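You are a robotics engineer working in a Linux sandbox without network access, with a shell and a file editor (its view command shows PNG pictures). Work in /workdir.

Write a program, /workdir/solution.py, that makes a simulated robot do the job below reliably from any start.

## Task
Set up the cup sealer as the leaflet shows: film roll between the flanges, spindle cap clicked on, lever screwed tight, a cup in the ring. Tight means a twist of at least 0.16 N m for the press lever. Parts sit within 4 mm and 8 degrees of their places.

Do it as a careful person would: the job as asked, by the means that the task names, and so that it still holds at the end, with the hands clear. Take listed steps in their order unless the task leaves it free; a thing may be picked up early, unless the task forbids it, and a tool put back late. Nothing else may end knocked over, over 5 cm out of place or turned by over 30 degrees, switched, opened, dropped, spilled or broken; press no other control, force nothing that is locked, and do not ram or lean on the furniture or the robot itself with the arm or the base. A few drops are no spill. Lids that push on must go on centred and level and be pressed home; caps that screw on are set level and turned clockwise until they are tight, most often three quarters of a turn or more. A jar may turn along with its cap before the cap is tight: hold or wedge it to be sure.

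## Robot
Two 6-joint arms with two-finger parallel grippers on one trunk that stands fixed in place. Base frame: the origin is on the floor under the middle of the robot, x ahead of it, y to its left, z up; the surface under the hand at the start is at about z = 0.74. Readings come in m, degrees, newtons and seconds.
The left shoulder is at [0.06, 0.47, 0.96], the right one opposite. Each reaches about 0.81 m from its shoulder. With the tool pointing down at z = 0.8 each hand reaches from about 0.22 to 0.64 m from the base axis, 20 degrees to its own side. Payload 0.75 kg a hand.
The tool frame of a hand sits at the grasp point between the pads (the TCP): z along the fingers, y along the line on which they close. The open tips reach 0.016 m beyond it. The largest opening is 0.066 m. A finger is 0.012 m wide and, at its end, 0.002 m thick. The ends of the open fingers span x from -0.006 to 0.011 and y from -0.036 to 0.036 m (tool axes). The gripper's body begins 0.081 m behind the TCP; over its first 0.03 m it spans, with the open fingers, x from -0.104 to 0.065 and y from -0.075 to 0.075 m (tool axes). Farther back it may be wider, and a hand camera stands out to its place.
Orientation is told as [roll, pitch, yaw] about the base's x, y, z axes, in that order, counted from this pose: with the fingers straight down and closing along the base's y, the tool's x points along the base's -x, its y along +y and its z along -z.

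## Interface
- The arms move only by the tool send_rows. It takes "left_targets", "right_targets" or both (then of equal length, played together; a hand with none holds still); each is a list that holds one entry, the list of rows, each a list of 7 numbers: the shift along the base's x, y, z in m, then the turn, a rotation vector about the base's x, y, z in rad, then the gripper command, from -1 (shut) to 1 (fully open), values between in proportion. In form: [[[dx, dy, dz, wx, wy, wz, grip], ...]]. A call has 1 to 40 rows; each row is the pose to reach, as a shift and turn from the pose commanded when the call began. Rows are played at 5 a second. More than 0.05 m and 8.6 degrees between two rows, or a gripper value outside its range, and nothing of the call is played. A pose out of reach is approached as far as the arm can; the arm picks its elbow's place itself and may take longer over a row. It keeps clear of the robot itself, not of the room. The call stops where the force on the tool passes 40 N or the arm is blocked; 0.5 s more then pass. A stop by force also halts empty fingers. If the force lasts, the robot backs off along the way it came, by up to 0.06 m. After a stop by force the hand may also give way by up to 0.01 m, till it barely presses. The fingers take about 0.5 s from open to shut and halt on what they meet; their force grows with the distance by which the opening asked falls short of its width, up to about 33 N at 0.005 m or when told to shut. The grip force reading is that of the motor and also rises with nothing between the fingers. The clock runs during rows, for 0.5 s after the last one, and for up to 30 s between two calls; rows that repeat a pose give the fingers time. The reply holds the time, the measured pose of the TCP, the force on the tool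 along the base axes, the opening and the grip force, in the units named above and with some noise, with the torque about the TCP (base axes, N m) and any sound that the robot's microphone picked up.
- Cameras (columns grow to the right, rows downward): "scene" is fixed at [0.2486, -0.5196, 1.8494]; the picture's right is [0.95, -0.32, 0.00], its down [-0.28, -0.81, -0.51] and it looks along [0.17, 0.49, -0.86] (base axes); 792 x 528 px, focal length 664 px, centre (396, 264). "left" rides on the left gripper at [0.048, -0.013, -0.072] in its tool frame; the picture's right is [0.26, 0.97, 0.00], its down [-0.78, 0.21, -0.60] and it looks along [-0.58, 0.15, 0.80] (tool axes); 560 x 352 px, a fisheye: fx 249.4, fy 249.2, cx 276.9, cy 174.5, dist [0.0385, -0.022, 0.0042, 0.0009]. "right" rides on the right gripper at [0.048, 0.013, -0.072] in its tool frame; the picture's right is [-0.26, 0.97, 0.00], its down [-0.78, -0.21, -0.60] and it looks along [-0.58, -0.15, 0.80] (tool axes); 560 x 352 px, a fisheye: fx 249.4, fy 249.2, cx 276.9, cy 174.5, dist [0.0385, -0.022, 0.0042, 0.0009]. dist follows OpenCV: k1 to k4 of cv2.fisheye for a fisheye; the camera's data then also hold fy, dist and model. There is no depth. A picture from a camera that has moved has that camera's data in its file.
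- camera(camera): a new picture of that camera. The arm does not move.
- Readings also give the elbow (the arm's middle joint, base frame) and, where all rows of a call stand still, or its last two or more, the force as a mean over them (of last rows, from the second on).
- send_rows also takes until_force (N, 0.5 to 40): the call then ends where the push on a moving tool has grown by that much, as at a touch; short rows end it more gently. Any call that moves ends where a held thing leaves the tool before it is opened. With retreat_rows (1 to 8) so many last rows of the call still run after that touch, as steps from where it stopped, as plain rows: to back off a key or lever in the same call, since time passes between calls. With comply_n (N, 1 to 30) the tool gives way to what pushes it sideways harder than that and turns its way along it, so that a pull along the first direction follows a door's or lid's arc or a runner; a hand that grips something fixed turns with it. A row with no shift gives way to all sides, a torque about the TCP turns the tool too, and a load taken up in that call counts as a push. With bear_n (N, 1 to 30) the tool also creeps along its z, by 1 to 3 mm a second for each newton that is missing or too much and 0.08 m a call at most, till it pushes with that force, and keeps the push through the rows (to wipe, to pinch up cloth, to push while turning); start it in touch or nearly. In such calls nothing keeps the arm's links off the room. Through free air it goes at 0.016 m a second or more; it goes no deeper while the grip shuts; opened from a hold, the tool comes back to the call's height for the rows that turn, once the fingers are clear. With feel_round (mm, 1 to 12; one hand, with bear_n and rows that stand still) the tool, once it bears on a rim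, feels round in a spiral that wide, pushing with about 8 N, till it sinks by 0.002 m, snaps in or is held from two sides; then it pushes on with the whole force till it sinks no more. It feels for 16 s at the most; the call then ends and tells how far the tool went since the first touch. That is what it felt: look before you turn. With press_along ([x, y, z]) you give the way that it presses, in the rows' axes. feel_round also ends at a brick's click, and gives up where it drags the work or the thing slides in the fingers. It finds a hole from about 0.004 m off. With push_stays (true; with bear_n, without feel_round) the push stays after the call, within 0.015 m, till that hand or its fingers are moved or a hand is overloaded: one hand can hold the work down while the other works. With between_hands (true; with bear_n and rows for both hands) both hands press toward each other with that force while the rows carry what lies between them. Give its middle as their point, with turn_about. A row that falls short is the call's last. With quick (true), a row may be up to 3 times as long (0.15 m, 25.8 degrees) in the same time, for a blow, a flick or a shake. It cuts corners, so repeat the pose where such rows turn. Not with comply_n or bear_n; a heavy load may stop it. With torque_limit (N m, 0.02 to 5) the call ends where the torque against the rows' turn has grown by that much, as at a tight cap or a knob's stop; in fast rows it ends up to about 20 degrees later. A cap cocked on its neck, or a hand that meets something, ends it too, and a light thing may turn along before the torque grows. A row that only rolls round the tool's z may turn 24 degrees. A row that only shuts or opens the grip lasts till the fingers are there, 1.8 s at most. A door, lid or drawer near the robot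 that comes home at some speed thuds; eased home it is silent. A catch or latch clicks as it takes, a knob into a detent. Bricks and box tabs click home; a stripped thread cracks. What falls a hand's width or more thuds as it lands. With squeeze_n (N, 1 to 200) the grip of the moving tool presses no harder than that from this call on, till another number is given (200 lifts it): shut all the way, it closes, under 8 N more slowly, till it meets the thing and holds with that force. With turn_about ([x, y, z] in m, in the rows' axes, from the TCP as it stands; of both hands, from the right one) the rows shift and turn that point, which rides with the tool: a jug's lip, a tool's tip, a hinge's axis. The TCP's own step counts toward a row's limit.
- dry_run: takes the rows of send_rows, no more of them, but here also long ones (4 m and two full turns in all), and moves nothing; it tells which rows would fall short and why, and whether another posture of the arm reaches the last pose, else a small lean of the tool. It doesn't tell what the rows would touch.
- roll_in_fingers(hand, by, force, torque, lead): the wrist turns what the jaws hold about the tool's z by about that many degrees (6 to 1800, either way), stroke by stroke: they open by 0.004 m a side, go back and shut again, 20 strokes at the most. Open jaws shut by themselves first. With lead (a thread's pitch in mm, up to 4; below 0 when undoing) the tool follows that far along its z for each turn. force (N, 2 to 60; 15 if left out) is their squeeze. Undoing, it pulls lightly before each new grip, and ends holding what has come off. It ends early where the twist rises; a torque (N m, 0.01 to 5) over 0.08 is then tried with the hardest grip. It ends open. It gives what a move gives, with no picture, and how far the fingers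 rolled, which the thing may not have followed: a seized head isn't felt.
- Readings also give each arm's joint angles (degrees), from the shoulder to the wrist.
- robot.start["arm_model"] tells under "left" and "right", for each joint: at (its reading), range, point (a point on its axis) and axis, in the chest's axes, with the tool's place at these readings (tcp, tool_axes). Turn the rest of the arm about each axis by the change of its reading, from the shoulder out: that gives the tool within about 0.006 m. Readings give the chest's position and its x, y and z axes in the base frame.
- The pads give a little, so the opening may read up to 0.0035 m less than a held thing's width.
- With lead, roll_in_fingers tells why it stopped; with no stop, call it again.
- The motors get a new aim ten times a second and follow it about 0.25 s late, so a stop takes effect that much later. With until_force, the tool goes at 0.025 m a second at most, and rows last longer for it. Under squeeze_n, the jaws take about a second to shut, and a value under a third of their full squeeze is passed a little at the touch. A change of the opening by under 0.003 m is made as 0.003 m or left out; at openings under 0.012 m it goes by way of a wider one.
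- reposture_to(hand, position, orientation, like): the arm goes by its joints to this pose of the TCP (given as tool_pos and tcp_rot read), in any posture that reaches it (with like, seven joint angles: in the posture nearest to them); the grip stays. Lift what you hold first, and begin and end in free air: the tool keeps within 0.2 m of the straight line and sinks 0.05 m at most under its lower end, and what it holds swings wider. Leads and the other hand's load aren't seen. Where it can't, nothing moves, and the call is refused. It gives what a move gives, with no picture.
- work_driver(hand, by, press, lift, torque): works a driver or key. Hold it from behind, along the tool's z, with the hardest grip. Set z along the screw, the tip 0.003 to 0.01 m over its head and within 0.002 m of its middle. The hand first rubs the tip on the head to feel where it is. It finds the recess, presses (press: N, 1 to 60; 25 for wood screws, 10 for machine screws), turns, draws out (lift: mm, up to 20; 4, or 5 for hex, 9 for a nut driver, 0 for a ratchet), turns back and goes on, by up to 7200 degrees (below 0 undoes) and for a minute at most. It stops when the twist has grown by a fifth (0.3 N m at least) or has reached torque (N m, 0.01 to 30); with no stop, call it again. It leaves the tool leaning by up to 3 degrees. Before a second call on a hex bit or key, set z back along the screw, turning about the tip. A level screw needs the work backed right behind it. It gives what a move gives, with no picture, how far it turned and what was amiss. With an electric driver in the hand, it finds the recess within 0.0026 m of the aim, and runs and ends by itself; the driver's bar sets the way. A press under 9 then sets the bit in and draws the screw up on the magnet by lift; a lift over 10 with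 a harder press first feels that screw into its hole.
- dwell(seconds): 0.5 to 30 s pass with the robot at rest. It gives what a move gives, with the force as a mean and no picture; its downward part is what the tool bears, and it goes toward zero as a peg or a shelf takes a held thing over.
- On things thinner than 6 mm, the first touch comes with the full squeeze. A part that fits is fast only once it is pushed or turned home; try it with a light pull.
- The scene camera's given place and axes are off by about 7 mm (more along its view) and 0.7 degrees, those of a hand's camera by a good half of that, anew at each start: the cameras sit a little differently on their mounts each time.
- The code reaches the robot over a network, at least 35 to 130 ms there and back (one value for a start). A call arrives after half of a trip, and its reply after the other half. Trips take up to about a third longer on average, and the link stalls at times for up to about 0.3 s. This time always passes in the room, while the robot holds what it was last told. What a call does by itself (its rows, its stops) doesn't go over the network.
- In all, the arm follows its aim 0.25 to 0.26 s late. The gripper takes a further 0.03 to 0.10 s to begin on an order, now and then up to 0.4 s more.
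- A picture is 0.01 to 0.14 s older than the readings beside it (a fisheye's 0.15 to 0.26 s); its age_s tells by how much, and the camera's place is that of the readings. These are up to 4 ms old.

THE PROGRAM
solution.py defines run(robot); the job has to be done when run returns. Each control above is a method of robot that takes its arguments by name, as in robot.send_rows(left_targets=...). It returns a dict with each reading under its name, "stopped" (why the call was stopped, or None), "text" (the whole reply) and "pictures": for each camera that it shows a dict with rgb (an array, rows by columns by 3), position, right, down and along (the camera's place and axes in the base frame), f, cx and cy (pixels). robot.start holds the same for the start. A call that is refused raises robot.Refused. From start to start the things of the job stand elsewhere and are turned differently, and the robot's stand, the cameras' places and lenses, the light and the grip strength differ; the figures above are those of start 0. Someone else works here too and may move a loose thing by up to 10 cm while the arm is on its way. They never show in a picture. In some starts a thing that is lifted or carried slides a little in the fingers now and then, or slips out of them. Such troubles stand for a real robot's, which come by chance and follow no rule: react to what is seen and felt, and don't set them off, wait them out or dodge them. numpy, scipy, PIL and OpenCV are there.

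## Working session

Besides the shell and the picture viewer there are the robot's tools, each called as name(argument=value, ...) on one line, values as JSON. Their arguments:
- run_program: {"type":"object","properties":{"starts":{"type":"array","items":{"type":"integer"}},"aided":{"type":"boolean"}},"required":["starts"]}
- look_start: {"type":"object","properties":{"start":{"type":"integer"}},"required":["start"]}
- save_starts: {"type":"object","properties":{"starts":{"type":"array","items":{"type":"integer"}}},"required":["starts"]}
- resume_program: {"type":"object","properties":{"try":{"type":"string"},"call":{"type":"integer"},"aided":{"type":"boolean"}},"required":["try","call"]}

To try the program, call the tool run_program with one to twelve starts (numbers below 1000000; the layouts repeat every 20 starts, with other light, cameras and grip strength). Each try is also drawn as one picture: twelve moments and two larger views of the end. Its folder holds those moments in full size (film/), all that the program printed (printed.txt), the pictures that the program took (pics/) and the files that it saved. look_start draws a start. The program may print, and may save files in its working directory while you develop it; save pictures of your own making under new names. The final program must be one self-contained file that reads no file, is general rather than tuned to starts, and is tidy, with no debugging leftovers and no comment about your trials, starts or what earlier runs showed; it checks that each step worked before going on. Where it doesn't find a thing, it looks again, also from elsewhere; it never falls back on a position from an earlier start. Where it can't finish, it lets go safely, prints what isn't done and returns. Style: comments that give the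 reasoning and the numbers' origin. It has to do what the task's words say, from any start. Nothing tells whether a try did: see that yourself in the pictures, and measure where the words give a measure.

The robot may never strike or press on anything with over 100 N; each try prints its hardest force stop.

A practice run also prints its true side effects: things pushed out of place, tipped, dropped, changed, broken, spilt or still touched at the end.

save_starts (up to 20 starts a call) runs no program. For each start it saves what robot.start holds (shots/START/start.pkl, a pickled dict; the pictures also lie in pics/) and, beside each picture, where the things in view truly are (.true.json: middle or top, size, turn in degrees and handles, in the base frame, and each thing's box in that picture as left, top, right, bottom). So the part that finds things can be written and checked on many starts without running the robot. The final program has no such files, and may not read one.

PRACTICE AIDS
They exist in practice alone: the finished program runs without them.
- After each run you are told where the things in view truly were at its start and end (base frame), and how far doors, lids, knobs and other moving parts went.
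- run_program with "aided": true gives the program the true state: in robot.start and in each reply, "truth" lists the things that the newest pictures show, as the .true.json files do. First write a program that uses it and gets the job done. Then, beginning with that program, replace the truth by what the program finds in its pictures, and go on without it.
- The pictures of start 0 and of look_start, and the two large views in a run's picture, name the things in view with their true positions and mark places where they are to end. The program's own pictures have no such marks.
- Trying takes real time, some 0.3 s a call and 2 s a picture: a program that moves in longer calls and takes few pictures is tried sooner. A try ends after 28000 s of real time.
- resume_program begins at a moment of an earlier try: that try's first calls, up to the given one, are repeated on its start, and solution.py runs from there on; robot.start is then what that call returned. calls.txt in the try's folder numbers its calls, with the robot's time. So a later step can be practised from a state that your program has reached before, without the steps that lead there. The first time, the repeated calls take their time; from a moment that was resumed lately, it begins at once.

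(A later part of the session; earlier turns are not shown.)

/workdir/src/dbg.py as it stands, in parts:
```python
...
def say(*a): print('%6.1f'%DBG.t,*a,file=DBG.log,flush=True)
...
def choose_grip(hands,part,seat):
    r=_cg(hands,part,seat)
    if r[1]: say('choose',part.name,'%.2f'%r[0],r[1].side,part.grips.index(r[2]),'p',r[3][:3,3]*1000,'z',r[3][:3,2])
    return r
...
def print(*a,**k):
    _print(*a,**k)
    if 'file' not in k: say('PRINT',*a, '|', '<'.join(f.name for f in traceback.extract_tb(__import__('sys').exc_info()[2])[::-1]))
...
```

run_program(starts=[0,1,3,5,7,9,10,12])

```text
start 0: the program ran to its end; ended at 370 s after 112 calls; force stops 0; side effects: none; picture: runs/027_start0/film.png
truly, at the start (base frame, m): orange flange middle [0.523, -0.117, 0.788], turned 100.0 degrees; orange flange middle [0.538, -0.198, 0.788], turned 100.0 degrees; film roll middle [0.317, -0.122, 0.776], turned 180.0 degrees; steel roller middle [0.639, 0.268, 0.766], turned 47.0 degrees; blue winder middle [0.543, 0.315, 0.766], turned 86.0 degrees; drip pan middle [0.302, 0.485, 0.756], turned 94.0 degrees; cup ring middle [0.308, 0.321, 0.75], turned -87.0 degrees; plastic cup middle [0.44, 0.289, 0.792], turned -103.0 degrees; spindle cap middle [0.388, -0.287, 0.768], turned -72.0 degrees; press lever middle [0.436, 0.479, 0.844], turned -91.0 degrees; roll rest middle [0.317, -0.122, 0.746], turned -91.0 degrees
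truly, at the end (base frame, m): orange flange middle [0.523, -0.117, 0.788], turned 100.0 degrees; orange flange middle [0.538, -0.198, 0.788], turned 100.0 degrees; film roll middle [0.317, -0.122, 0.776], turned 180.0 degrees; steel roller middle [0.394, 0.101, 0.905], turned 0.0 degrees; blue winder middle [0.43, 0.091, 1.012], turned 0.0 degrees; drip pan middle [0.302, 0.485, 0.756], turned 94.0 degrees; cup ring middle [0.308, 0.321, 0.75], turned -87.0 degrees; plastic cup middle [0.44, 0.289, 0.792], turned -103.0 degrees; spindle cap middle [0.388, -0.287, 0.768], turned -72.0 degrees; press lever middle [0.436, 0.479, 0.844], turned -91.0 degrees; lever block middle [0.436, 0.478, 0.765], turned -91.0 degrees
pan: no grip serves for the pan
pan: no grip serves for the pan
pan: no grip serves for the pan
pan: no grip serves for the pan
pan: no grip serves for the pan
pan: no grip serves for the pan
pan: no grip serves for the pan
FAILED giving up on the pan

start 1: the program ran to its end; ended at 683 s after 239 calls; force stops 0; side effects: none; picture: runs/027_start1/film.png
truly, at the start (base frame, m): orange flange middle [0.48, -0.182, 0.788], turned 108.0 degrees; orange flange middle [0.505, -0.261, 0.788], turned 108.0 degrees; film roll middle [0.322, -0.186, 0.776], turned -149.0 degrees; steel roller middle [0.652, 0.228, 0.766], turned 91.0 degrees; blue winder middle [0.543, 0.309, 0.766], turned 86.0 degrees; drip pan middle [0.309, 0.501, 0.756], turned -53.0 degrees; cup ring middle [0.308, 0.267, 0.75], turned -91.0 degrees; plastic cup middle [0.444, 0.193, 0.792], turned -102.0 degrees; spindle cap middle [0.352, -0.325, 0.768], turned -112.0 degrees; press lever middle [0.51, 0.543, 0.753], turned -70.0 degrees; roll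 rest middle [0.322, -0.186, 0.746], turned -59.0 degrees; cap rest middle [0.352, -0.325, 0.746], turned -112.0 degrees; flange rest middle [0.493, -0.222, 0.753], turned -72.0 degrees
truly, at the end (base frame, m): orange flange middle [0.48, -0.182, 0.788], turned 108.0 degrees; orange flange middle [0.505, -0.261, 0.788], turned 108.0 degrees; film roll middle [0.322, -0.186, 0.776], turned -149.0 degrees; steel roller middle [0.394, 0.049, 0.905], turned 0.0 degrees; blue winder middle [0.43, 0.041, 1.012], turned 180.0 degrees; drip pan middle [0.306, 0.492, 0.756], turned -54.0 degrees; cup ring middle [0.308, 0.267, 0.75], turned -91.0 degrees; plastic cup middle [0.444, 0.193, 0.792], turned -102.0 degrees; spindle cap middle [0.352, -0.325, 0.768], turned -112.0 degrees; press lever middle [0.51, 0.543, 0.753], turned -70.0 degrees; lever block middle [0.44, 0.43, 0.765], turned -90.0 degrees; cap rest middle [0.352, -0.325, 0.746], turned -112.0 degrees
roller: a straight move of the left hand leaves its reach
roller: neither hand can take the roller further
roller: neither hand can take the roller further
roller: neither hand can take the roller further
roller: neither hand can take the roller further
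roller: neither hand can take the roller further
winder: no free path for the left arm
pan: no free path for the left arm
pan: no free path for the left arm
pan: no free path for the left arm
pan: no free path for the left arm
pan: no free path for the left arm
pan: no free path for the left arm
pan: no free path for the left arm
FAILED giving up on the pan

start 3: the program ran to its end; ended at 764 s after 235 calls; force stops 0; side effects: none; picture: runs/027_start3/film.png
truly, at the start (base frame, m): orange flange middle [0.555, -0.161, 0.788], turned 56.0 degrees; orange flange middle [0.509, -0.229, 0.788], turned 56.0 degrees; film roll middle [0.351, -0.153, 0.776], turned -169.0 degrees; steel roller middle [0.657, 0.29, 0.766], turned 34.0 degrees; blue winder middle [0.565, 0.346, 0.766], turned 90.0 degrees; drip pan middle [0.324, 0.476, 0.756], turned -67.0 degrees; cup ring middle [0.339, 0.298, 0.75], turned -99.0 degrees; plastic cup middle [0.48, 0.32, 0.792], turned -90.0 degrees; spindle cap middle [0.356, -0.337, 0.768], turned -70.0 degrees; press lever middle [0.476, 0.394, 0.753], turned -47.0 degrees; roll rest middle [0.351, -0.153, 0.746], turned -80.0 degrees
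truly, at the end (base frame, m): orange flange middle [0.555, -0.161, 0.788], turned 56.0 degrees; orange flange middle [0.509, -0.229, 0.788], turned 56.0 degrees; film roll middle [0.351, -0.153, 0.776], turned -169.0 degrees; steel roller middle [0.444, 0.101, 0.905], turned 0.0 degrees; blue winder middle [0.48, 0.092, 1.012], turned 0.0 degrees; drip pan middle [0.382, 0.095, 0.779], turned -82.0 degrees; cup ring middle [0.339, 0.298, 0.75], turned -99.0 degrees; plastic cup middle [0.48, 0.32, 0.792], turned -90.0 degrees; spindle cap middle [0.356, -0.337, 0.768], turned -70.0 degrees; press lever middle [0.476, 0.394, 0.753], turned -47.0 degrees; cap rest middle [0.356, -0.337, 0.746], turned -70.0 degrees; lever block middle [0.49, 0.48, 0.765], turned -90.0 degrees
pan: the pan doesn't go in
pan: held like this, the pan can't be put in
pan: the pan has not stayed in its place
pan: no grip serves for the pan, however it lies
pan: no grip serves for the pan, however it lies
pan: no grip serves for the pan, however it lies
pan: no grip serves for the pan, however it lies
FAILED giving up on the pan

start 5: the program ran to its end; ended at 1171 s after 423 calls; force stops 0; side effects: none; picture: runs/027_start5/film.png
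truly, at the start (base frame, m): orange flange middle [0.466, -0.194, 0.788], turned 75.0 degrees; orange flange middle [0.445, -0.274, 0.788], turned 75.0 degrees; film roll middle [0.327, -0.18, 0.776], turned -169.0 degrees; steel roller middle [0.68, 0.215, 0.766], turned 130.0 degrees; blue winder middle [0.588, 0.279, 0.766], turned 77.0 degrees; drip pan middle [0.352, 0.501, 0.756], turned 119.0 degrees; cup ring middle [0.336, 0.308, 0.75], turned -113.0 degrees; plastic cup middle [0.48, 0.257, 0.792], turned -86.0 degrees; spindle cap middle [0.42, -0.362, 0.768], turned -56.0 degrees; press lever middle [0.562, 0.411, 0.753], turned -33.0 degrees; roll rest middle [0.327, -0.18, 0.746], turned -80.0 degrees; flange rest middle [0.456, -0.234, 0.753], turned -105.0 degrees
truly, at the end (base frame, m): orange flange middle [0.466, -0.194, 0.788], turned 75.0 degrees; orange flange middle [0.445, -0.274, 0.788], turned 75.0 degrees; film roll middle [0.327, -0.18, 0.776], turned -169.0 degrees; steel roller middle [0.445, 0.05, 0.905], turned 0.0 degrees; blue winder middle [0.48, 0.04, 1.012], turned 0.0 degrees; drip pan middle [0.37, 0.051, 0.771], turned -90.0 degrees; cup ring middle [0.372, 0.051, 0.88], turned 138.0 degrees; plastic cup middle [0.372, 0.052, 0.84], turned 49.0 degrees; spindle cap middle [0.42, -0.362, 0.768], turned -56.0 degrees; press lever middle [0.528, 0.05, 1.09], turned -3.0 degrees; cap rest middle [0.42, -0.362, 0.746], turned -56.0 degrees; lever block middle [0.49, 0.43, 0.765], turned -90.0 degrees
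winder: no free path for the left arm
pan: the pan is not where it was

start 7: the program ran to its end; ended at 1215 s after 440 calls; force stops 1, the hardest at 41 N; side effects: none; picture: runs/027_start7/film.png
truly, at the start (base frame, m): orange flange middle [0.551, -0.196, 0.788], turned 110.0 degrees; orange flange middle [0.579, -0.274, 0.788], turned 110.0 degrees; film roll middle [0.433, -0.2, 0.776], turned -170.0 degrees; steel roller middle [0.688, 0.29, 0.766], turned 115.0 degrees; blue winder middle [0.578, 0.26, 0.766], turned 172.0 degrees; drip pan middle [0.323, 0.47, 0.756], turned -173.0 degrees; cup ring middle [0.332, 0.28, 0.75], turned -111.0 degrees; plastic cup middle [0.485, 0.29, 0.792], turned -86.0 degrees; spindle cap middle [0.377, -0.316, 0.768], turned -116.0 degrees; press lever middle [0.459, 0.5, 0.753], turned -110.0 degrees; roll rest middle [0.434, -0.2, 0.746], turned -80.0 degrees; cap rest middle [0.377, -0.315, 0.746], turned -116.0 degrees
truly, at the end (base frame, m): orange flange middle [0.551, -0.196, 0.788], turned 110.0 degrees; orange flange middle [0.579, -0.274, 0.788], turned 110.0 degrees; film roll middle [0.433, -0.2, 0.776], turned -170.0 degrees; steel roller middle [0.444, 0.05, 0.905], turned 0.0 degrees; blue winder middle [0.48, 0.04, 1.012], turned 0.0 degrees; drip pan middle [0.37, 0.051, 0.771], turned -90.0 degrees; cup ring middle [0.373, 0.05, 0.88], turned 107.0 degrees; plastic cup middle [0.373, 0.05, 0.84], turned -100.0 degrees; spindle cap middle [0.377, -0.316, 0.768], turned -116.0 degrees; press lever middle [0.528, 0.05, 1.09], turned 146.0 degrees; lever block middle [0.49, 0.43, 0.765], turned -90.0 degrees; cap rest middle [0.377, -0.315, 0.746], turned -116.0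 degrees
roller: neither hand can take the roller further
roller: neither hand can take the roller further
pan: the left arm was stopped: stopped in row 33 (left hand): the force on the tool passed its limit at 41 N (the readings are from after the stop); the commanded pose is now the measured one
cup: the fingers closed to 12 mm on the cup

start 9: the program ran to its end; ended at 997 s after 350 calls; force stops 9, the hardest at 54 N; side effects: sealer lever is still touched; picture: runs/027_start9/film.png
truly, at the start (base frame, m): orange flange middle [0.548, -0.15, 0.788], turned 100.0 degrees; orange flange middle [0.563, -0.231, 0.788], turned 100.0 degrees; film roll middle [0.382, -0.119, 0.776], turned -150.0 degrees; steel roller middle [0.733, 0.282, 0.766], turned 60.0 degrees; blue winder middle [0.612, 0.36, 0.766], turned 88.0 degrees; drip pan middle [0.356, 0.446, 0.756], turned 177.0 degrees; cup ring middle [0.355, 0.276, 0.75], turned -90.0 degrees; plastic cup middle [0.492, 0.347, 0.792], turned -116.0 degrees; spindle cap middle [0.496, -0.319, 0.768], turned -116.0 degrees; press lever middle [0.495, 0.51, 0.844], turned -101.0 degrees; roll rest middle [0.382, -0.119, 0.746], turned -61.0 degrees
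truly, at the end (base frame, m): orange flange middle [0.548, -0.15, 0.788], turned 100.0 degrees; orange flange middle [0.563, -0.231, 0.788], turned 100.0 degrees; film roll middle [0.382, -0.119, 0.776], turned -150.0 degrees; steel roller middle [0.445, 0.1, 0.905], turned 0.0 degrees; blue winder middle [0.481, 0.09, 1.012], turned 0.0 degrees; drip pan middle [0.37, 0.099, 0.771], turned -90.0 degrees; cup ring middle [0.372, 0.101, 0.88], turned 104.0 degrees; plastic cup middle [0.373, 0.1, 0.84], turned -58.0 degrees; press lever middle [0.528, 0.1, 1.09], turned 128.0 degrees
pan: no free path for the left arm
lever: the lever is not where it was
lever: the left arm was stopped: stopped in row 9 (left hand): the force on the tool passed its limit at 40 N (the readings are from after the stop); the commanded pose is now the measured one
lever: the left arm was stopped: stopped in row 4 (left hand): the force on the tool passed its limit at 54 N (the readings are from after the stop); the commanded pose is now the measured one
lever: the left arm was stopped: stopped in row 4 (left hand): the force on the tool passed its limit at 47 N (the readings are from after the stop); the commanded pose is now the measured one
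lever: the left arm was stopped: stopped in row 4 (left hand): the force on the tool passed its limit at 44 N (the readings are from after the stop); the commanded pose is now the measured one
lever: the left arm was stopped: stopped in row 4 (left hand): the force on the tool passed its limit at 47 N (the readings are from after the stop); the commanded pose is now the measured one
lever: the left arm was stopped: stopped in row 4 (left hand): the force on the tool passed its limit at 52 N (the readings are from after the stop); the commanded pose is now the measured one
FAILED giving up on the lever
clearing away: the left arm was stopped: stopped in row 4 (left hand): the force on the tool passed its limit at 52 N (the readings are from after the stop); the commanded pose is now the measured one
clearing away: the left arm was stopped: stopped in row 4 (left hand): the force on the tool passed its limit at 54 N (the readings are from after the stop); the commanded pose is now the measured one
clearing away: the left arm was stopped: stopped in row 4 (left hand): the force on the tool passed its limit at 47 N (the readings are from after the stop); the commanded pose is now the measured one

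start 10: the program ran to its end; ended at 810 s after 238 calls; force stops 0; side effects: none; picture: runs/027_start10/film.png
truly, at the start (base frame, m): orange flange middle [0.547, -0.148, 0.788], turned 118.0 degrees; orange flange middle [0.586, -0.221, 0.788], turned 118.0 degrees; film roll middle [0.403, -0.2, 0.776], turned -149.0 degrees; steel roller middle [0.671, 0.326, 0.766], turned 78.0 degrees; blue winder middle [0.592, 0.385, 0.766], turned 93.0 degrees; drip pan middle [0.318, 0.504, 0.756], turned -108.0 degrees; cup ring middle [0.335, 0.293, 0.75], turned -125.0 degrees; plastic cup middle [0.479, 0.324, 0.792], turned -93.0 degrees; spindle cap middle [0.355, -0.342, 0.768], turned -86.0 degrees; press lever middle [0.505, 0.546, 0.753], turned -175.0 degrees; roll rest middle [0.403, -0.2, 0.746], turned -60.0 degrees
truly, at the end (base frame, m): orange flange middle [0.547, -0.148, 0.788], turned 118.0 degrees; orange flange middle [0.586, -0.221, 0.788], turned 118.0 degrees; film roll middle [0.403, -0.2, 0.776], turned -149.0 degrees; steel roller middle [0.445, 0.1, 0.905], turned 0.0 degrees; blue winder middle [0.481, 0.09, 1.012], turned 0.0 degrees; drip pan middle [0.249, 0.1, 0.756], turned -84.0 degrees; cup ring middle [0.335, 0.293, 0.75], turned -125.0 degrees; plastic cup middle [0.479, 0.324, 0.792], turned -93.0 degrees; spindle cap middle [0.355, -0.342, 0.768], turned -86.0 degrees; press lever middle [0.505, 0.546, 0.753], turned -175.0 degrees; cap rest middle [0.355, -0.341, 0.746], turned -86.0 degrees; lever block middle [0.49, 0.48, 0.765], turned -90.0 degrees
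pan: the pan doesn't go in
pan: held like this, the pan can't be put in
pan: the pan isn't seen where it was put
pan: the pan is not where it was
pan: no grip serves for the pan, however it lies
pan: no grip serves for the pan, however it lies
pan: no grip serves for the pan, however it lies
FAILED giving up on the pan

start 12: the program ran to its end; ended at 1650 s after 563 calls; force stops 0; side effects: none; picture: runs/027_start12/film.png
truly, at the start (base frame, m): orange flange middle [0.52, -0.159, 0.788], turned 85.0 degrees; orange flange middle [0.512, -0.241, 0.788], turned 85.0 degrees; film roll middle [0.355, -0.176, 0.776], turned 155.0 degrees; steel roller middle [0.651, 0.313, 0.766], turned 99.0 degrees; blue winder middle [0.59, 0.336, 0.766], turned 85.0 degrees; drip pan middle [0.339, 0.517, 0.756], turned -103.0 degrees; cup ring middle [0.331, 0.348, 0.75], turned -161.0 degrees; plastic cup middle [0.48, 0.325, 0.792], turned -90.0 degrees; spindle cap middle [0.357, -0.311, 0.768], turned -61.0 degrees; press lever middle [0.504, 0.569, 0.753], turned -37.0 degrees; roll rest middle [0.355, -0.176, 0.746], turned -115.0 degrees
truly, at the end (base frame, m): orange flange middle [0.52, -0.159, 0.788], turned 85.0 degrees; orange flange middle [0.512, -0.241, 0.788], turned 85.0 degrees; film roll middle [0.355, -0.176, 0.776], turned 155.0 degrees; steel roller middle [0.444, 0.1, 0.905], turned 0.0 degrees; blue winder middle [0.48, 0.09, 1.012], turned 0.0 degrees; drip pan middle [0.37, 0.099, 0.771], turned -90.0 degrees; cup ring middle [0.373, 0.1, 0.88], turned 8.0 degrees; plastic cup middle [0.372, 0.099, 0.84], turned -14.0 degrees; spindle cap middle [0.357, -0.311, 0.768], turned -61.0 degrees; press lever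 middle [0.528, 0.1, 1.09], turned 148.0 degrees; lever block middle [0.49, 0.48, 0.765], turned -90.0 degrees; cap rest middle [0.357, -0.311, 0.746], turned -61.0 degrees
pan: no free path for the left arm
pan: the pan doesn't go in
pan: no free path for the left arm
pan: no free path for the left arm
pan: no free path for the left arm
pan: the pan doesn't go in
cup: the fingers closed to 12 mm on the cup
```

```bash
cd /workdir; sed -i 's/^    _print(\*a,\*\*k)$/    if "file" in k: _print(*a,**k)/' src/dbg.py; cat > lg.sh <<'EOF'
#!/bin/bash
# lg.sh 027_start5 [pattern]: key lines of a log
grep -E "${2:-=====|PRINT|MEASURE|choose|slide |enter|poke|stroke|thread|TEXT heard|SNAP end}" /workdir/runs/$1/log.txt | cut -c1-${3:-150}
EOF
chmod +x lg.sh; ./lg.sh 027_start5; ./lg.sh 027_start5 torque | awk '{printf "%s ",$3}'; for s in 7 9 12; do echo; ./lg.sh 027_start$s torque | awk '{printf "%s ",$3}'; done; echo; ./lg.sh 027_start12 "SNAP end"; for s in 0 1 3 7 9 10 12; do ./lg.sh 027_start$s "MEASURE (roller|winder|ring|cup|lever)" | awk '{printf "%s %s/%s/%s; ",$3,$5,$7,$9}'; echo; done
```

```text
 121.0 ===== roller
 121.0 choose roller 0.70 left 0 p [ -6.1  -3.5 -58. ] z [0.9 0.5 0. ]
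 143.0 choose roller 0.68 left 0 p [ -6.1  -3.5 -58. ] z [0.9 0.5 0. ]
 208.0  enter True depth 8.8
 209.6  slide to 0.0: short 1.0
 222.5 MEASURE roller short 2.0 aside 1.3 tilt 0.4
 222.5 ===== winder
 222.5 choose winder 0.79 left 0 p [-6.6  2.4 58. ] z [ 0.9 -0.3  0. ]
 234.2 choose winder 0.79 left 0 p [-6.6  2.4 58. ] z [ 0.9 -0.3  0. ]
 254.6 PRINT winder: no free path for the left arm | route<travel<g<put<bring<install
 291.0  enter True depth 8.4
 292.5  slide to 0.0: short -0.0
 301.0 MEASURE winder short 0.7 aside 0.4 tilt 0.2
 301.0 ===== pan
 301.0 choose pan 0.48 left 0 p [-51.   0.  36.] z [ 0.  0. -1.]
 301.0 choose pan 0.48 left 0 p [-51.   0.  36.] z [ 0.  0. -1.]
 309.5 PRINT pan: the pan is not where it was | close_fit<pick<bring<install
 342.6 choose pan 1.15 left 0 p [-54.4   0.   35.4] z [ 0.3  0.  -0.9]
 342.6 choose pan 1.14 left 0 p [-54.4   0.   35.4] z [ 0.3  0.  -0.9]
 342.6 choose pan 0.49 left 0 p [-51.   0.  36.] z [ 0.  0. -1.]
 342.6 choose pan 0.48 left 0 p [-51.   0.  36.] z [ 0.  0. -1.]
 342.6 choose pan 0.48 left 0 p [-51.   0.  36.] z [ 0.  0. -1.]
 342.6 choose pan 0.67 left 0 p [-55.2   0.   35.1] z [ 0.4  0.  -0.9]
 342.6 choose pan 1.14 left 0 p [-54.4   0.   35.4] z [ 0.3  0.  -0.9]
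 342.6 choose pan 1.16 left 0 p [-54.4   0.   35.4] z [ 0.3  0.  -0.9]
 342.6 choose pan 1.11 left 0 p [-53.6   0.   35.7] z [ 0.3  0.  -1. ]
 342.6 choose pan 1.13 left 0 p [-54.4   0.   35.4] z [ 0.3  0.  -0.9]
 342.6 choose pan 1.15 left 0 p [-54.4   0.   35.4] z [ 0.3  0.  -0.9]
 342.6 choose pan 0.78 left 0 p [-54.4   0.   35.4] z [ 0.3  0.  -0.9]
 342.6 choose pan 0.49 left 0 p [-51.   0.  36.] z [ 0.  0. -1.]
 342.6 choose pan 0.49 left 0 p [-51.   0.  36.] z [ 0.  0. -1.]
 342.6 choose pan 0.53 left 0 p [-55.2   0.   35.1] z [ 0.4  0.  -0.9]
 342.6 choose pan 1.13 left 0 p [-54.4   0.   35.4] z [ 0.3  0.  -0.9]
 342.6 choose pan 1.16 left 0 p [-54.4   0.   35.4] z [ 0.3  0.  -0.9]
 342.6 choose pan 1.13 left 0 p [-54.4   0.   35.4] z [ 0.3  0.  -0.9]
 342.6 choose pan 1.17 left 0 p [-54.4   0.   35.4] z [ 0.3  0.  -0.9]
 342.6 choose pan 1.16 left 0 p [-54.4   0.   35.4] z [ 0.3  0.  -0.9]
 342.6 choose pan 1.07 left 0 p [-54.4   0.   35.4] z [ 0.3  0.  -0.9]
 342.6 choose pan 0.49 left 0 p [-51.   0.  36.] z [ 0.  0. -1.]
 342.6 choose pan 0.49 left 0 p [-51.   0.  36.] z [ 0.  0. -1.]
 342.6 choose pan 0.49 left 0 p [-51.   0.  36.] z [ 0.  0. -1.]
 342.6 choose pan 1.11 left 0 p [-55.2   0.   35.1] z [ 0.4  0.  -0.9]
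 342.6 choose pan 1.13 left 0 p [-54.4   0.   35.4] z [ 0.3  0.  -0.9]
 342.6 choose pan 0.66 left 0 p [-52.7   0.   35.8] z [ 0.2  0.  -1. ]
 342.6 choose pan 0.86 left 0 p [-52.7   0.   35.8] z [ 0.2  0.  -1. ]
 342.6 choose pan 1.13 left 0 p [-54.4   0.   35.4] z [ 0.3  0.  -0.9]
 342.6 choose pan 0.73 left 0 p [-56.    0.   34.7] z [ 0.5  0.  -0.9]
 342.6 choose pan 0.50 left 0 p [-51.   0.  36.] z [ 0.  0. -1.]
 342.6 choose pan 0.50 left 0 p [-51.   0.  36.] z [ 0.  0. -1.]
 342.6 choose pan 0.81 left 0 p [-55.2   0.   35.1] z [ 0.4  0.  -0.9]
 342.6 choose pan 1.15 left 0 p [-54.4   0.   35.4] z [ 0.3  0.  -0.9]
 342.6 choose pan 1.18 left 0 p [-54.4   0.   35.4] z [ 0.3  0.  -0.9]
 342.6 choose pan 1.13 left 0 p [-54.4   0.   35.4] z [ 0.3  0.  -0.9]
 342.6 choose pan 0.91 left 0 p [-54.4   0.   35.4] z [ 0.3  0.  -0.9]
 342.6 choose pan 1.13 left 0 p [-54.4   0.   35.4] z [ 0.3  0.  -0.9]
 342.6 choose pan 0.98 left 0 p [-55.2   0.   35.1] z [ 0.4  0.  -0.9]
 342.6 choose pan 0.50 left 0 p [-51.   0.  36.] z [ 0.  0. -1.]
 342.6 choose pan 0.50 left 0 p [-51.   0.  36.] z [ 0.  0. -1.]
 342.6 choose pan 0.72 left 0 p [-56.    0.   34.7] z [ 0.5  0.  -0.9]
 342.6 choose pan 1.14 left 0 p [-54.4   0.   35.4] z [ 0.3  0.  -0.9]
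 342.6 choose pan 1.13 left 0 p [-54.4   0.   35.4] z [ 0.3  0.  -0.9]
 342.6 choose pan 0.94 left 0 p [-54.4   0.   35.4] z [ 0.3  0.  -0.9]
 342.6 choose pan 1.18 left 0 p [-54.4   0.   35.4] z [ 0.3  0.  -0.9]
 342.6 choose pan 1.17 left 0 p [-54.4   0.   35.4] z [ 0.3  0.  -0.9]
 342.6 choose pan 1.11 left 0 p [-55.2   0.   35.1] z [ 0.4  0.  -0.9]
 342.6 choose pan 0.55 left 0 p [-51.9   0.   36. ] z [ 0.1  0.  -1. ]
 342.6 choose pan 0.50 left 0 p [-51.   0.  36.] z [ 0.  0. -1.]
 342.6 choose pan 0.68 left 0 p [-56.    0.   34.7] z [ 0.5  0.  -0.9]
 342.6 choose pan 1.13 left 0 p [-54.4   0.   35.4] z [ 0.3  0.  -0.9]
 342.6 choose pan 0.80 left 0 p [-54.4   0.   35.4] z [ 0.3  0.  -0.9]
 342.6 choose pan 1.17 left 0 p [-54.4   0.   35.4] z [ 0.3  0.  -0.9]
 342.6 choose pan 1.18 left 0 p [-54.4   0.   35.4] z [ 0.3  0.  -0.9]
 342.6 choose pan 0.59 left 0 p [-54.4   0.   35.4] z [ 0.3  0.  -0.9]
 342.6 choose pan 0.73 left 0 p [-56.    0.   34.7] z [ 0.5  0.  -0.9]
 342.6 choose pan 0.55 left 0 p [-51.9   0.   36. ] z [ 0.1  0.  -1. ]
 342.6 choose pan 0.55 left 0 p [-51.9   0.   36. ] z [ 0.1  0.  -1. ]
 342.6 choose pan 0.91 left 0 p [-55.2   0.   35.1] z [ 0.4  0.  -0.9]
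 342.6 choose pan 1.15 left 0 p [-54.4   0.   35.4] z [ 0.3  0.  -0.9]
 342.6 choose pan 1.15 left 0 p [-54.4   0.   35.4] z [ 0.3  0.  -0.9]
 342.6 choose pan 1.14 left 0 p [-54.4   0.   35.4] z [ 0.3  0.  -0.9]
 342.6 choose pan 1.13 left 0 p [-54.4   0.   35.4] z [ 0.3  0.  -0.9]
 342.6 choose pan 1.17 left 0 p [-54.4   0.   35.4] z [ 0.3  0.  -0.9]
 342.6 choose pan 0.97 left 0 p [-55.2   0.   35.1] z [ 0.4  0.  -0.9]
 342.6 choose pan 0.56 left 0 p [-51.9   0.   36. ] z [ 0.1  0.  -1. ]
 342.6 choose pan 0.55 left 0 p [-51.9   0.   36. ] z [ 0.1  0.  -1. ]
 342.6 choose pan 0.73 left 0 p [-56.    0.   34.7] z [ 0.5  0.  -0.9]
 342.6 choose pan 1.13 left 0 p [-54.4   0.   35.4] z [ 0.3  0.  -0.9]
 342.6 choose pan 1.18 left 0 p [-54.4   0.   35.4] z [ 0.3  0.  -0.9]
 342.6 choose pan 1.16 left 0 p [-54.4   0.   35.4] z [ 0.3  0.  -0.9]
 342.6 choose pan 1.18 left 0 p [-54.4   0.   35.4] z [ 0.3  0.  -0.9]
 342.6 choose pan 1.18 left 0 p [-54.4   0.   35.4] z [ 0.3  0.  -0.9]
 342.6 choose pan 1.13 left 0 p [-54.4   0.   35.4] z [ 0.3  0.  -0.9]
 342.6 choose pan 0.56 left 0 p [-51.9   0.   36. ] z [ 0.1  0.  -1. ]
 342.6 choose pan 0.56 left 0 p [-51.9   0.   36. ] z [ 0.1  0.  -1. ]
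 342.6 choose pan 0.68 left 0 p [-56.    0.   34.7] z [ 0.5  0.  -0.9]
 342.6 choose pan 1.14 left 0 p [-54.4   0.   35.4] z [ 0.3  0.  -0.9]
 342.6 choose pan 1.16 left 0 p [-54.4   0.   35.4] z [ 0.3  0.  -0.9]
 342.6 choose pan 1.15 left 0 p [-54.4   0.   35.4] z [ 0.3  0.  -0.9]
 342.6 choose pan 1.16 left 0 p [-54.4   0.   35.4] z [ 0.3  0.  -0.9]
 342.6 choose pan 1.16 left 0 p [-54.4   0.   35.4] z [ 0.3  0.  -0.9]
 342.6 choose pan 1.14 left 0 p [-54.4   0.   35.4] z [ 0.3  0.  -0.9]
 342.6 choose pan 1.00 left 0 p [-55.2   0.   35.1] z [ 0.4  0.  -0.9]
 342.6 choose pan 0.44 left 0 p [-52.7   0.   35.8] z [ 0.2  0.  -1. ]
 342.6 choose pan 0.57 left 0 p [-51.9   0.   36. ] z [ 0.1  0.  -1. ]
 342.6 choose pan 0.99 left 0 p [-52.7   0.   35.8] z [ 0.2  0.  -1. ]
 342.6 choose pan 1.17 left 0 p [-54.4   0.   35.4] z [ 0.3  0.  -0.9]
 342.6 choose pan 1.18 left 0 p [-54.4   0.   35.4] z [ 0.3  0.  -0.9]
 342.6 choose pan 1.16 left 0 p [-54.4   0.   35.4] z [ 0.3  0.  -0.9]
 342.6 choose pan 1.18 left 0 p [-54.4   0.   35.4] z [ 0.3  0.  -0.9]
 342.6 choose pan 1.17 left 0 p [-54.4   0.   35.4] z [ 0.3  0.  -0.9]
 342.6 choose pan 1.13 left 0 p [-54.4   0.   35.4] z [ 0.3  0.  -0.9]
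 342.6 choose pan 0.68 left 0 p [-52.7   0.   35.8] z [ 0.2  0.  -1. ]
 342.6 choose pan 0.57 left 0 p [-51.9   0.   36. ] z [ 0.1  0.  -1. ]
 342.6 choose pan 0.95 left 0 p [-52.7   0.   35.8] z [ 0.2  0.  -1. ]
 342.6 choose pan 1.15 left 0 p [-54.4   0.   35.4] z [ 0.3  0.  -0.9]
 342.6 choose pan 1.17 left 0 p [-54.4   0.   35.4] z [ 0.3  0.  -0.9]
 342.6 choose pan 1.18 left 0 p [-54.4   0.   35.4] z [ 0.3  0.  -0.9]
 342.6 choose pan 1.16 left 0 p [-57.4   0.   33.7] z [ 0.6  0.  -0.8]
 364.9 choose pan 1.16 left 0 p [-57.4   0.   33.7] z [ 0.6  0.  -0.8]
 403.6  enter True depth 0.5
 405.3  slide to 0.0: short -0.7
 409.4 choose pan 1.14 left 0 p [-54.4   0.   35.4] z [ 0.3  0.  -0.9]
 413.0 choose pan 1.14 left 0 p [-54.4   0.   35.4] z [ 0.3  0.  -0.9]
 489.2  enter True depth 9.8
 490.8  slide to 0.0: short -2.9
 492.6  slide to 24.0: short 22.5
 506.8 MEASURE pan short 13.8 aside 0.9 tilt 1.5
 506.8 poke pan right merit 1.07 rating 1.07 short 14 end 0 [ 0.5  0.1 -0.9] [ 0.7  0.1 -0.7]
 506.8 poke pan left merit 1.12 rating 1.12 short 14 end 0 [ 0.5 -0.1 -0.9] [ 0.7 -0.1 -0.7]
 539.8 MEASURE pan short 0.8 aside 0.6 tilt 1.5
 539.8 ===== ring
 539.8 choose ring 1.13 left 0 p [  8.8 -49.7  28. ] z [ 0.  0. -1.]
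 545.5 choose ring 1.13 left 0 p [ -0.  -50.5  28. ] z [ 0.  0. -1.]
 611.0  enter True depth 6.1
 612.6  slide to 0.0: short 1.2
 624.2 MEASURE ring short 1.9 aside 2.1 tilt 0.5
 624.2 ===== cup
 624.2 choose cup 1.12 left 0 p [-29.6  35.2 111. ] z [ 0.  0. -1.]
 628.9 choose cup 1.12 left 0 p [ 39.8  23.  111. ] z [ 0.  0. -1.]
 691.9  enter True depth 8.3
 695.9  slide to 6.0: short 6.2
 704.9 MEASURE cup short 2.4 aside 1.3 tilt 0.4
 704.9 ===== lever
 704.9 choose lever 1.04 left 0 p [ -5.   0. 142.] z [ 1. -0.  0.]
 715.8 choose lever 0.99 left 1 p [ -8.   0. 108.] z [ 1. -0.  0.]
 779.4  enter True depth 5.7
 784.5  thread caught True short -2.1
 795.1 MEASURE lever short 7.9 aside 0.9 tilt 1.0
 795.1 stroke 70 left p [ -4.1  -1.5 144.5] z [ 0.8  0.3 -0.5]
1165.3 MEASURE lever short -1.2 aside 0.7 tilt 1.2
1165.3 SNAP end call 422 wall 1099 cpu 79 rss 276 MB reposture_to 3 send_rows 904 camera 66
0.20 0.14 0.16 0.18 0.20 0.19 0.28 0.16 0.17 0.18 0.21 0.22 0.19 0.18 0.20 0.14 0.25 0.22 0.20 0.14 0.20 0.14 0.18 0.22 0.17 0.20 0.18 0.20 0.21 0.18 0.20 0.21 0.21 0.30 0.37 0.40 0.48 
0.21 0.16 0.20 0.18 0.20 0.20 0.22 0.26 0.19 0.23 0.25 0.26 0.21 0.24 0.20 0.25 0.23 0.21 0.28 0.22 0.24 0.21 0.23 0.17 0.24 0.26 0.21 0.24 0.24 0.23 0.22 0.23 0.22 0.26 0.50 0.47 0.54 0.59 
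0.29 0.23 0.30 0.27 0.27 0.26 0.24 0.27 0.32 0.24 0.32 0.27 0.27 0.26 0.24 0.24 0.24 0.27 0.33 0.25 0.33 0.24 0.26 0.30 0.72 
0.14 0.14 0.12 0.17 0.24 0.20 0.27 0.26 0.23 0.25 0.25 0.25 0.23 0.22 0.26 0.24 0.24 0.22 0.27 0.23 0.23 0.24 0.25 0.21 0.26 0.22 0.24 0.44 0.41 0.22 0.24 0.17 0.21 0.53 0.59 0.68 0.55 
1643.2 SNAP end call 562 wall 1502 cpu 87 rss 277 MB reposture_to 3 send_rows 1277 camera 84
roller 2.2/1.8/0.2; winder 0.9/0.5/0.1; 
roller 3.5/1.1/0.0; roller -1.3/9.5/1.3; roller -1.4/6.3/2.7; roller -3.2/7.9/7.8; roller -2.7/8.1/7.7; roller 2.9/6.6/2.6; roller 2.7/6.2/0.5; roller -1.5/9.2/2.3; roller 4.6/7.2/0.1; roller 4.7/7.9/0.3; roller 5.5/9.4/2.4; roller 1.5/0.4/0.3; roller 0.9/0.3/0.6; winder 1.0/0.4/0.2; 
roller 1.8/1.8/0.2; winder 0.9/1.0/0.4; 
roller 2.5/2.2/0.1; roller 3.5/3.5/4.0; roller 2.6/2.1/0.4; roller 2.6/2.1/0.2; roller 2.1/1.8/0.5; winder 0.9/1.1/0.1; ring 1.5/0.8/1.0; cup 2.6/0.5/0.4; cup 2.1/0.8/0.7; cup 2.4/1.2/0.2; lever 7.4/0.4/1.4; lever -1.0/1.1/1.2; 
roller 1.8/0.3/0.5; winder 0.8/0.8/0.1; ring 1.8/1.0/1.3; cup 2.1/1.8/0.3; lever -246.6/415.2/1.3; lever 6.9/1.4/0.6; 
roller 2.4/1.4/0.2; winder 0.8/1.1/0.1; 
roller 2.4/2.5/0.3; winder 0.7/1.0/0.3; ring 1.6/0.5/0.7; cup 2.6/0.5/0.3; cup 1.7/0.4/0.6; cup 1.8/1.0/0.1; lever 6.3/1.0/0.9; lever -2.2/0.4/0.4; lever -2.2/0.4/0.7; 
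```

```bash
cd /workdir; python3 - <<'EOF'
def sub(f,a,b):
    s=open(f).read(); assert s.count(a)==1,(f,a,s.count(a)); open(f,'w').write(s.replace(a,b))
sub('src/dbg.py',"    if r[1]: say('choose'","    if r[1] and __import__('sys')._getframe(1).f_code.co_name=='pick': say('choose'")
EOF
awk '/===== pan/{f=1} f' runs/027_start3/log.txt | grep -v "choose\|travel" | head -48 | cut -c1-170
```

```text
 290.1 ===== pan
 298.3   fit f011 fit<close_fit share 0.77 support 103 z [-0.6 -0.  -0.4 -0.3 -0.1  0.1] sealer -
 305.6   fit f012 fit<close_fit share 0.74 support 193 z [ 0.   0.2  0.2  0.2 -0.1 -0.4] sealer - -
 308.1   line l err [-2.2 -0.3 -1.9] F [-0.6  0.9 -2.5] q [  1.   1. 147.   2.  32.  23.]
 309.9   settle 0.9 [0.5 0.5 2.5]
 312.7   line l err [-2.  -0.1 -0.3] F [-1.6  0.3 -1.2] q [  1.   8. 148.   2.  25.  23.]
 314.1   settle 0.6 [ 0.5  0.  -0.2]
 315.9   grip 49.5 force 23.0
 319.1   line l err [ 2.2 -0.4  1.6] F [-0.6 -0.5 -1.4] q [  1.  -6. 146.   1.  40.  23.]
 319.1   fit f013 check_hold<pick share 0.75 support 112 z [-0.7 -0.  -0.4 -0.7  0.5  0.2] sealer -
 351.5   fit f014 check_hold<watch share 0.76 support 254 z [ 0.7 -0.1  0.1  0.6  0.4 -0.8] sealer 0.78/85 0.75/350 0.73/248
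 354.2   line l err [ 0.3  0.5 -0.5] F [ 0.   0.7 -1.4] q [ 59.  27. 100.   0.  53.  59.]
 356.6   line l err [-0.5  1.4 -0.8] F [-1.5  1.9 -2.3] q [ 59.  29. 101.   0.  50.  59.]
 358.0   settle 0.5 [-0.1  0.6 -0.7]
 360.6   line l err [-0.4 -1.4  2.6] F [-0.6  1.3  0.3] q [ 59.  30. 101.   0.  48.  59.]
 368.4   wiggle 0.002 2.0 [-0.3 -1.9 -0.2] F [-1.9  1.5  8.3]
 376.3   wiggle 0.004 2.0 [-0.  -1.1 -0.2] F [-0.8  1.4  2.2]
 384.1   wiggle 0.006 2.0 [ 1.5 -1.8 -0.3] F [ 0.3 -2.2  2.5]
 384.1  enter False depth 2.6
 386.7   line l err [-0.1 -1.   0.1] F [ 1.3 -2.4 -2. ] q [ 59.  27. 100.   0.  53.  59.]
 414.4   fit f015 check_hold<watch share 0.75 support 258 z [ 0.4 -2.4  0.4  0.4  0.2 -0.1] sealer 0.74/57 0.74/359 0.67/201
 416.9   line l err [-4.5 -2.2  0.5] F [-5.3  2.8 -7.1] q [57. 30. 96.  8. 59. 53.]
 419.3   line l err [ 1.   1.2 -0.8] F [-2.8  2.1 -1.8] q [56. 32. 97.  7. 56. 53.]
 420.7   settle 0.7 [ 0.4  0.8 -0.3]
 423.3   line l err [ 1.  -2.1  7.4] F [-7.9  6.5  2. ] q [56. 32. 97.  7. 55. 53.]
 431.1   wiggle 0.002 2.0 [ 0.8 -2.7  4.8] F [-5.2  4.5  7.8]
 438.9   wiggle 0.004 2.0 [ 0.6 -2.4  4.9] F [-5.6  4.5 11.7]
 446.7   wiggle 0.006 2.0 [ 0.8 -4.   4.6] F [-1.8  0.2  8.2]
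 446.7  enter False depth -2.4
 449.1   line l err [-1.4  1.1 -6.1] F [-2.3  1.6 -5.8] q [56. 30. 96.  7. 59. 53.]
 476.7   fit f016 check_hold<watch share 0.75 support 265 z [ 0.3 -0.3 -0.1 -0.  -0.1 -0.1] sealer 0.79/77 0.72/336 0.67/198
 478.3   line l err [-4.1 -0.  -1.9] F [-7.6  5.9 -9.2] q [56. 30. 95.  8. 61. 53.]
 480.6   line l err [-0.2 -1.1  2.3] F [-1.8 -0.8 -1.1] q [56. 32. 96.  8. 58. 52.]
 483.5   settle 0.7 [-0.  -0.3  2.3]
 486.3   line l err [-0.3 -2.   8.4] F [-8.   6.4 11. ] q [56. 33. 96.  8. 57. 52.]
 494.1   wiggle 0.002 2.0 [ 0.2 -4.4  5.8] F [-6.2  3.6  9.2]
 502.0   wiggle 0.004 2.0 [ 0.  -3.5  5.9] F [-7.7  4.8 11.6]
 509.8   wiggle 0.006 2.0 [-0.  -4.8  5.8] F [-6.3  2.6  7.5]
 509.8  enter False depth -3.6
 512.2   line l err [-1.1  0.9 -6.5] F [ 1.4 -3.8 -5.5] q [56. 31. 95.  8. 60. 53.]
 512.2 PRINT pan: the pan doesn't go in | put<bring<install
 512.2 PRINT pan: held like this, the pan can't be put in | put<bring<install
 521.2   fit f017 check_hold<watch share 0.77 support 116 z [-0.6  0.1  0.  -0.2  0.2  0.5] sealer -
 523.8   line l err [ 1.1 -0.2  0. ] F [ 0.7 -0.1 -3.8] q [ -1.  11. 142.   6.  36.  17.]
 525.3   settle 1.0 [1.  0.  0.2]
 527.8   line l err [-0.6 -0.2  0.3] F [-0.4  0.4 -2.6] q [ -1.  12. 143.   6.  34.  17.]
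 535.6   wiggle 0.002 2.0 [-1.1 -0.2 -0.6] F [-0.4 -0.1 -0.8]
 535.6  enter True depth 0.7
```

```bash
cd /workdir; awk '/===== pan/{f=1} f' runs/027_start3/log.txt | grep -v "choose\|travel" | sed -n 49,90p | cut -c1-150; echo; awk '/===== pan/{f=1} f' runs/027_start7/log.txt | grep -v "choose\|travel\|settle" | sed -n 7,34p | cut -c1-150
```

```text
 537.2   line l err [0.8 0.4 0.9] F [ 1.6  0.3 -0.7] q [ -1.  11. 143.   6.  34.  16.]
 537.2  slide to 0.0: short 1.3
 538.6   grip 61.6 force 0.0
 541.6   line l err [0.5 0.4 1.7] F [-0.9  0.2 -0.5] q [ -2.  -0. 139.   4.  49.  18.]
 547.4   fit f018 fit<measure share 0.80 support 228 z [-0.1  0.3 -0.1 -0.1 -0.5 -0.3] sealer - -
 547.4 MEASURE pan short 50.9 aside 375.2 tilt 22.4
 549.6   fit f019 fit<close_fit share 0.81 support 116 z [ 0.4  1.  -0.1 -0.4 -0.1 -0.5] sealer -
 555.2   fit f020 fit<close_fit share 0.76 support 208 z [ 0.  -0.8  0.2  0.2  0.1  0.7] sealer - -
 557.8   line l err [-2.6  0.9 -2.4] F [-0.4  0.1 -1.6] q [  4.  -1. 150.  -4.  29.  31.]
 559.6   settle 0.4 [-0.2 -0.3  1.4]
 562.4   line l err [-1.5 -0.2 -1.2] F [ 0.5 -0.4 -1.5] q [  4.   7. 150.  -5.  21.  32.]
 563.9   settle 0.8 [ 0.6 -0.1  0.4]
 565.7   grip 49.5 force 23.0
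 568.9   line l err [ 1.4 -0.3  1.7] F [-2.  -0.4 -1.1] q [  4.  -8. 148.  -3.  38.  30.]
 568.9   fit f021 check_hold<pick share 0.69 support 109 z [ 0.  -0.4 -0.6 -0.7  0.9  1.2] sealer -
 601.1   fit f022 check_hold<watch share 0.75 support 269 z [ 0.8 -0.   0.1  0.8  0.4 -0.8] sealer 0.77/110 0.74/343 0.72/235
 603.9   line l err [-0.6 -0.5  0.8] F [-0.1  2.3 -2.1] q [ 61.  26. 101.  -5.  52.  63.]
 606.3   line l err [ 0.  -0.7 -0.2] F [-1.1  1.6 -2.3] q [ 61.  28. 102.  -5.  49.  65.]
 606.3   settle 0.8 [ 0.  -0.7 -0.2]
 609.0   line l err [-0.3 -1.1  2.6] F [-2.5  4.1 -0.9] q [ 61.  30. 102.  -5.  48.  64.]
 616.8   wiggle 0.002 2.0 [-2.8  3.3 -9.3] F [-0.9  2.7 -2.8]
 616.8  enter True depth 12.3
 618.4   line l err [-3.1  2.1 -5.9] F [-0.9 -1.1 -0.1] q [ 61.  31. 102.  -5.  48.  65.]
 618.4  slide to 0.0: short -6.5
 620.1   line l err [-4.6  2.1 -5.6] F [-2.7 -1.9 -3. ] q [ 61.  31. 102.  -5.  48.  65.]
 627.9   wiggle 0.002 3.0 [ 5.7 -0.5  2.9] F [ 1.2 -1.5 -1.1]
 627.9  slide to 48.0: short 41.9
 629.3   grip 61.6 force 0.1
 632.3   line l err [-0.8  0.5 -2.8] F [-0.7  1.2 -1.3] q [61. 23. 99. -5. 57. 64.]
 639.0   fit f023 fit<measure share 0.67 support 257 z [-1.5  0.1 -0.1  1.7  0.2  0.4] sealer 0.72/317 0.72/378
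 639.0 MEASURE pan short 36.6 aside 4.7 tilt 4.9
 639.0 poke pan right merit 1.07 rating 1.07 short 37 end 0 [ 0.3  0.4 -0.8] [ 0.5  0.5 -0.7]
 639.0 poke pan left merit 1.12 rating 1.12 short 37 end 0 [ 0.5  0.1 -0.9] [ 0.8  0.  -0.6]
 643.7   grip 65.9 force 0.0
 648.7   fit f024 fit<close_fit share 0.67 support 381 z [ 0.  -0.1 -0.2  0.1  0.2 -0.2] sealer 0.72/317 0.72/378 0.73/384
 652.2   line l err [0.8 0.7 1.8] F [-0.1  4.2 -0.6] q [ 73.  35.  95. -38.  53. 119.]
 653.6   settle 0.8 [-0.1 -0.4  0.6]
 661.2   line l err [-0.9  1.3 -1.8] F [ 0.5  1.3 -1.1] q [ 78.  40. 102. -75.  57. 154.]
 664.4   line l err [ 0.3 -0.2 -0.4] F [ 0.5 -2.6 -0.6] q [ 85.  35. 104. -69.  63. 152.]
 671.7   fit f025 fit<measure share 0.75 support 273 z [-0.1 -1.3  2.   1.5 -1.4  1.9] sealer 0.70/430 0.70/297
 671.7 MEASURE pan short -4.7 aside 11.1 tilt 8.8
 671.7 poke pan right merit 1.14 rating 1.14 short 1 end 0 [ 0.6  0.2 -0.7] [ 0.7  0.3 -0.6]

 377.3   line l err [1.4 0.1 1.5] F [-1.3 -1.1 -1. ] q [ -25.    4.  136.   23.   49. -125.]
 377.3   fit f017 check_hold<pick share 0.65 support 99 z [-0.6 -0.1  0.1 -0.1  0.2 -0.5] sealer 0.67/295
 413.2   fit f018 check_hold<watch share 0.72 support 244 z [ 0.6 -0.2 -0.3  0.2  0.2  0.5] sealer 0.75/286 0.75/413 0.70/228
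 416.0   line l err [ 0.5 -0.   1.5] F [-0.3  0.1 -0.5] q [ 68.  31.  94. -23.  50.  83.]
 418.4   line l err [-0.8  0.2 -0.8] F [-2.4  5.1 -1.8] q [ 69.  34.  95. -24.  48.  85.]
 421.0   line l err [ 0.8 -1.7  2. ] F [ 1.3 -1.   0.4] q [ 69.  35.  95. -25.  46.  85.]
 421.0  enter True depth 3.1
 422.6   line l err [ 1.5 -1.6  1.5] F [-1.6  2.4  1.9] q [ 68.  35.  95. -25.  46.  86.]
 422.6  slide to 0.0: short 1.7
 424.3   line l err [ 1.6 -0.1  1.8] F [-1.6  1.4 -1.4] q [ 68.  35.  94. -25.  46.  84.]
 424.3  slide to 24.0: short 22.3
 425.7   grip 61.2 force 0.1
 428.6   line l err [-0.1 -0.7 -1.5] F [ 0.  -1.9  1.2] q [ 70.  28.  94. -22.  53.  82.]
 437.7   fit f019 fit<measure share 0.72 support 275 z [-0.1 -0.2  0.3  0.3  0.6 -0.2] sealer 0.69/383 0.75/544
 437.7 MEASURE pan short 21.6 aside 1.8 tilt 1.0
 437.7 poke pan right merit 1.11 rating 1.11 short 22 end 0 [ 0.4  0.1 -0.9] [ 0.7  0.1 -0.7]
 437.7 poke pan left merit 1.12 rating 1.12 short 22 end 0 [ 0.5 -0.  -0.9] [ 0.8  0.1 -0.6]
 442.0   grip 66.0 force 0.0
 451.7   fit f020 fit<close_fit share 0.72 support 392 z [ 0.   0.  -0.1  0.1 -0.2 -0.2] sealer 0.69/383 0.75/544 0.68/483
 455.3   line l err [ 1.5 -0.   1.1] F [ 0.9 -1.  -1.1] q [ 74.  41.  84. -37.  52. 110.]
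 464.7   line l err [-1.1 -1.   1. ] F [ 0.  -0.9 -1. ] q [ 79.  50.  80. -61.  65. 135.]
 467.9   line l err [ 2.4  1.8 -1.6] F [-0.2 -3.2 -0.5] q [ 84.  45.  81. -57.  70. 134.]
 475.5   TEXT stops so far: 1, the hardest at 41 N | stopped in row 33 (left hand): the force on the tool passed its limit at 41 N (the readings are f
 478.3   TEXT stops so far: 1, the hardest at 41 N
 478.3   line l err [ 1.8  1.6 -2.1] F [ 1.4 -3.3  0.3] q [ 78.  52.  44. -29. 113.  -8.]
 487.0   TEXT stops so far: 1, the hardest at 41 N
 488.2   TEXT stops so far: 1, the hardest at 41 N
 489.1   TEXT stops so far: 1, the hardest at 41 N
```

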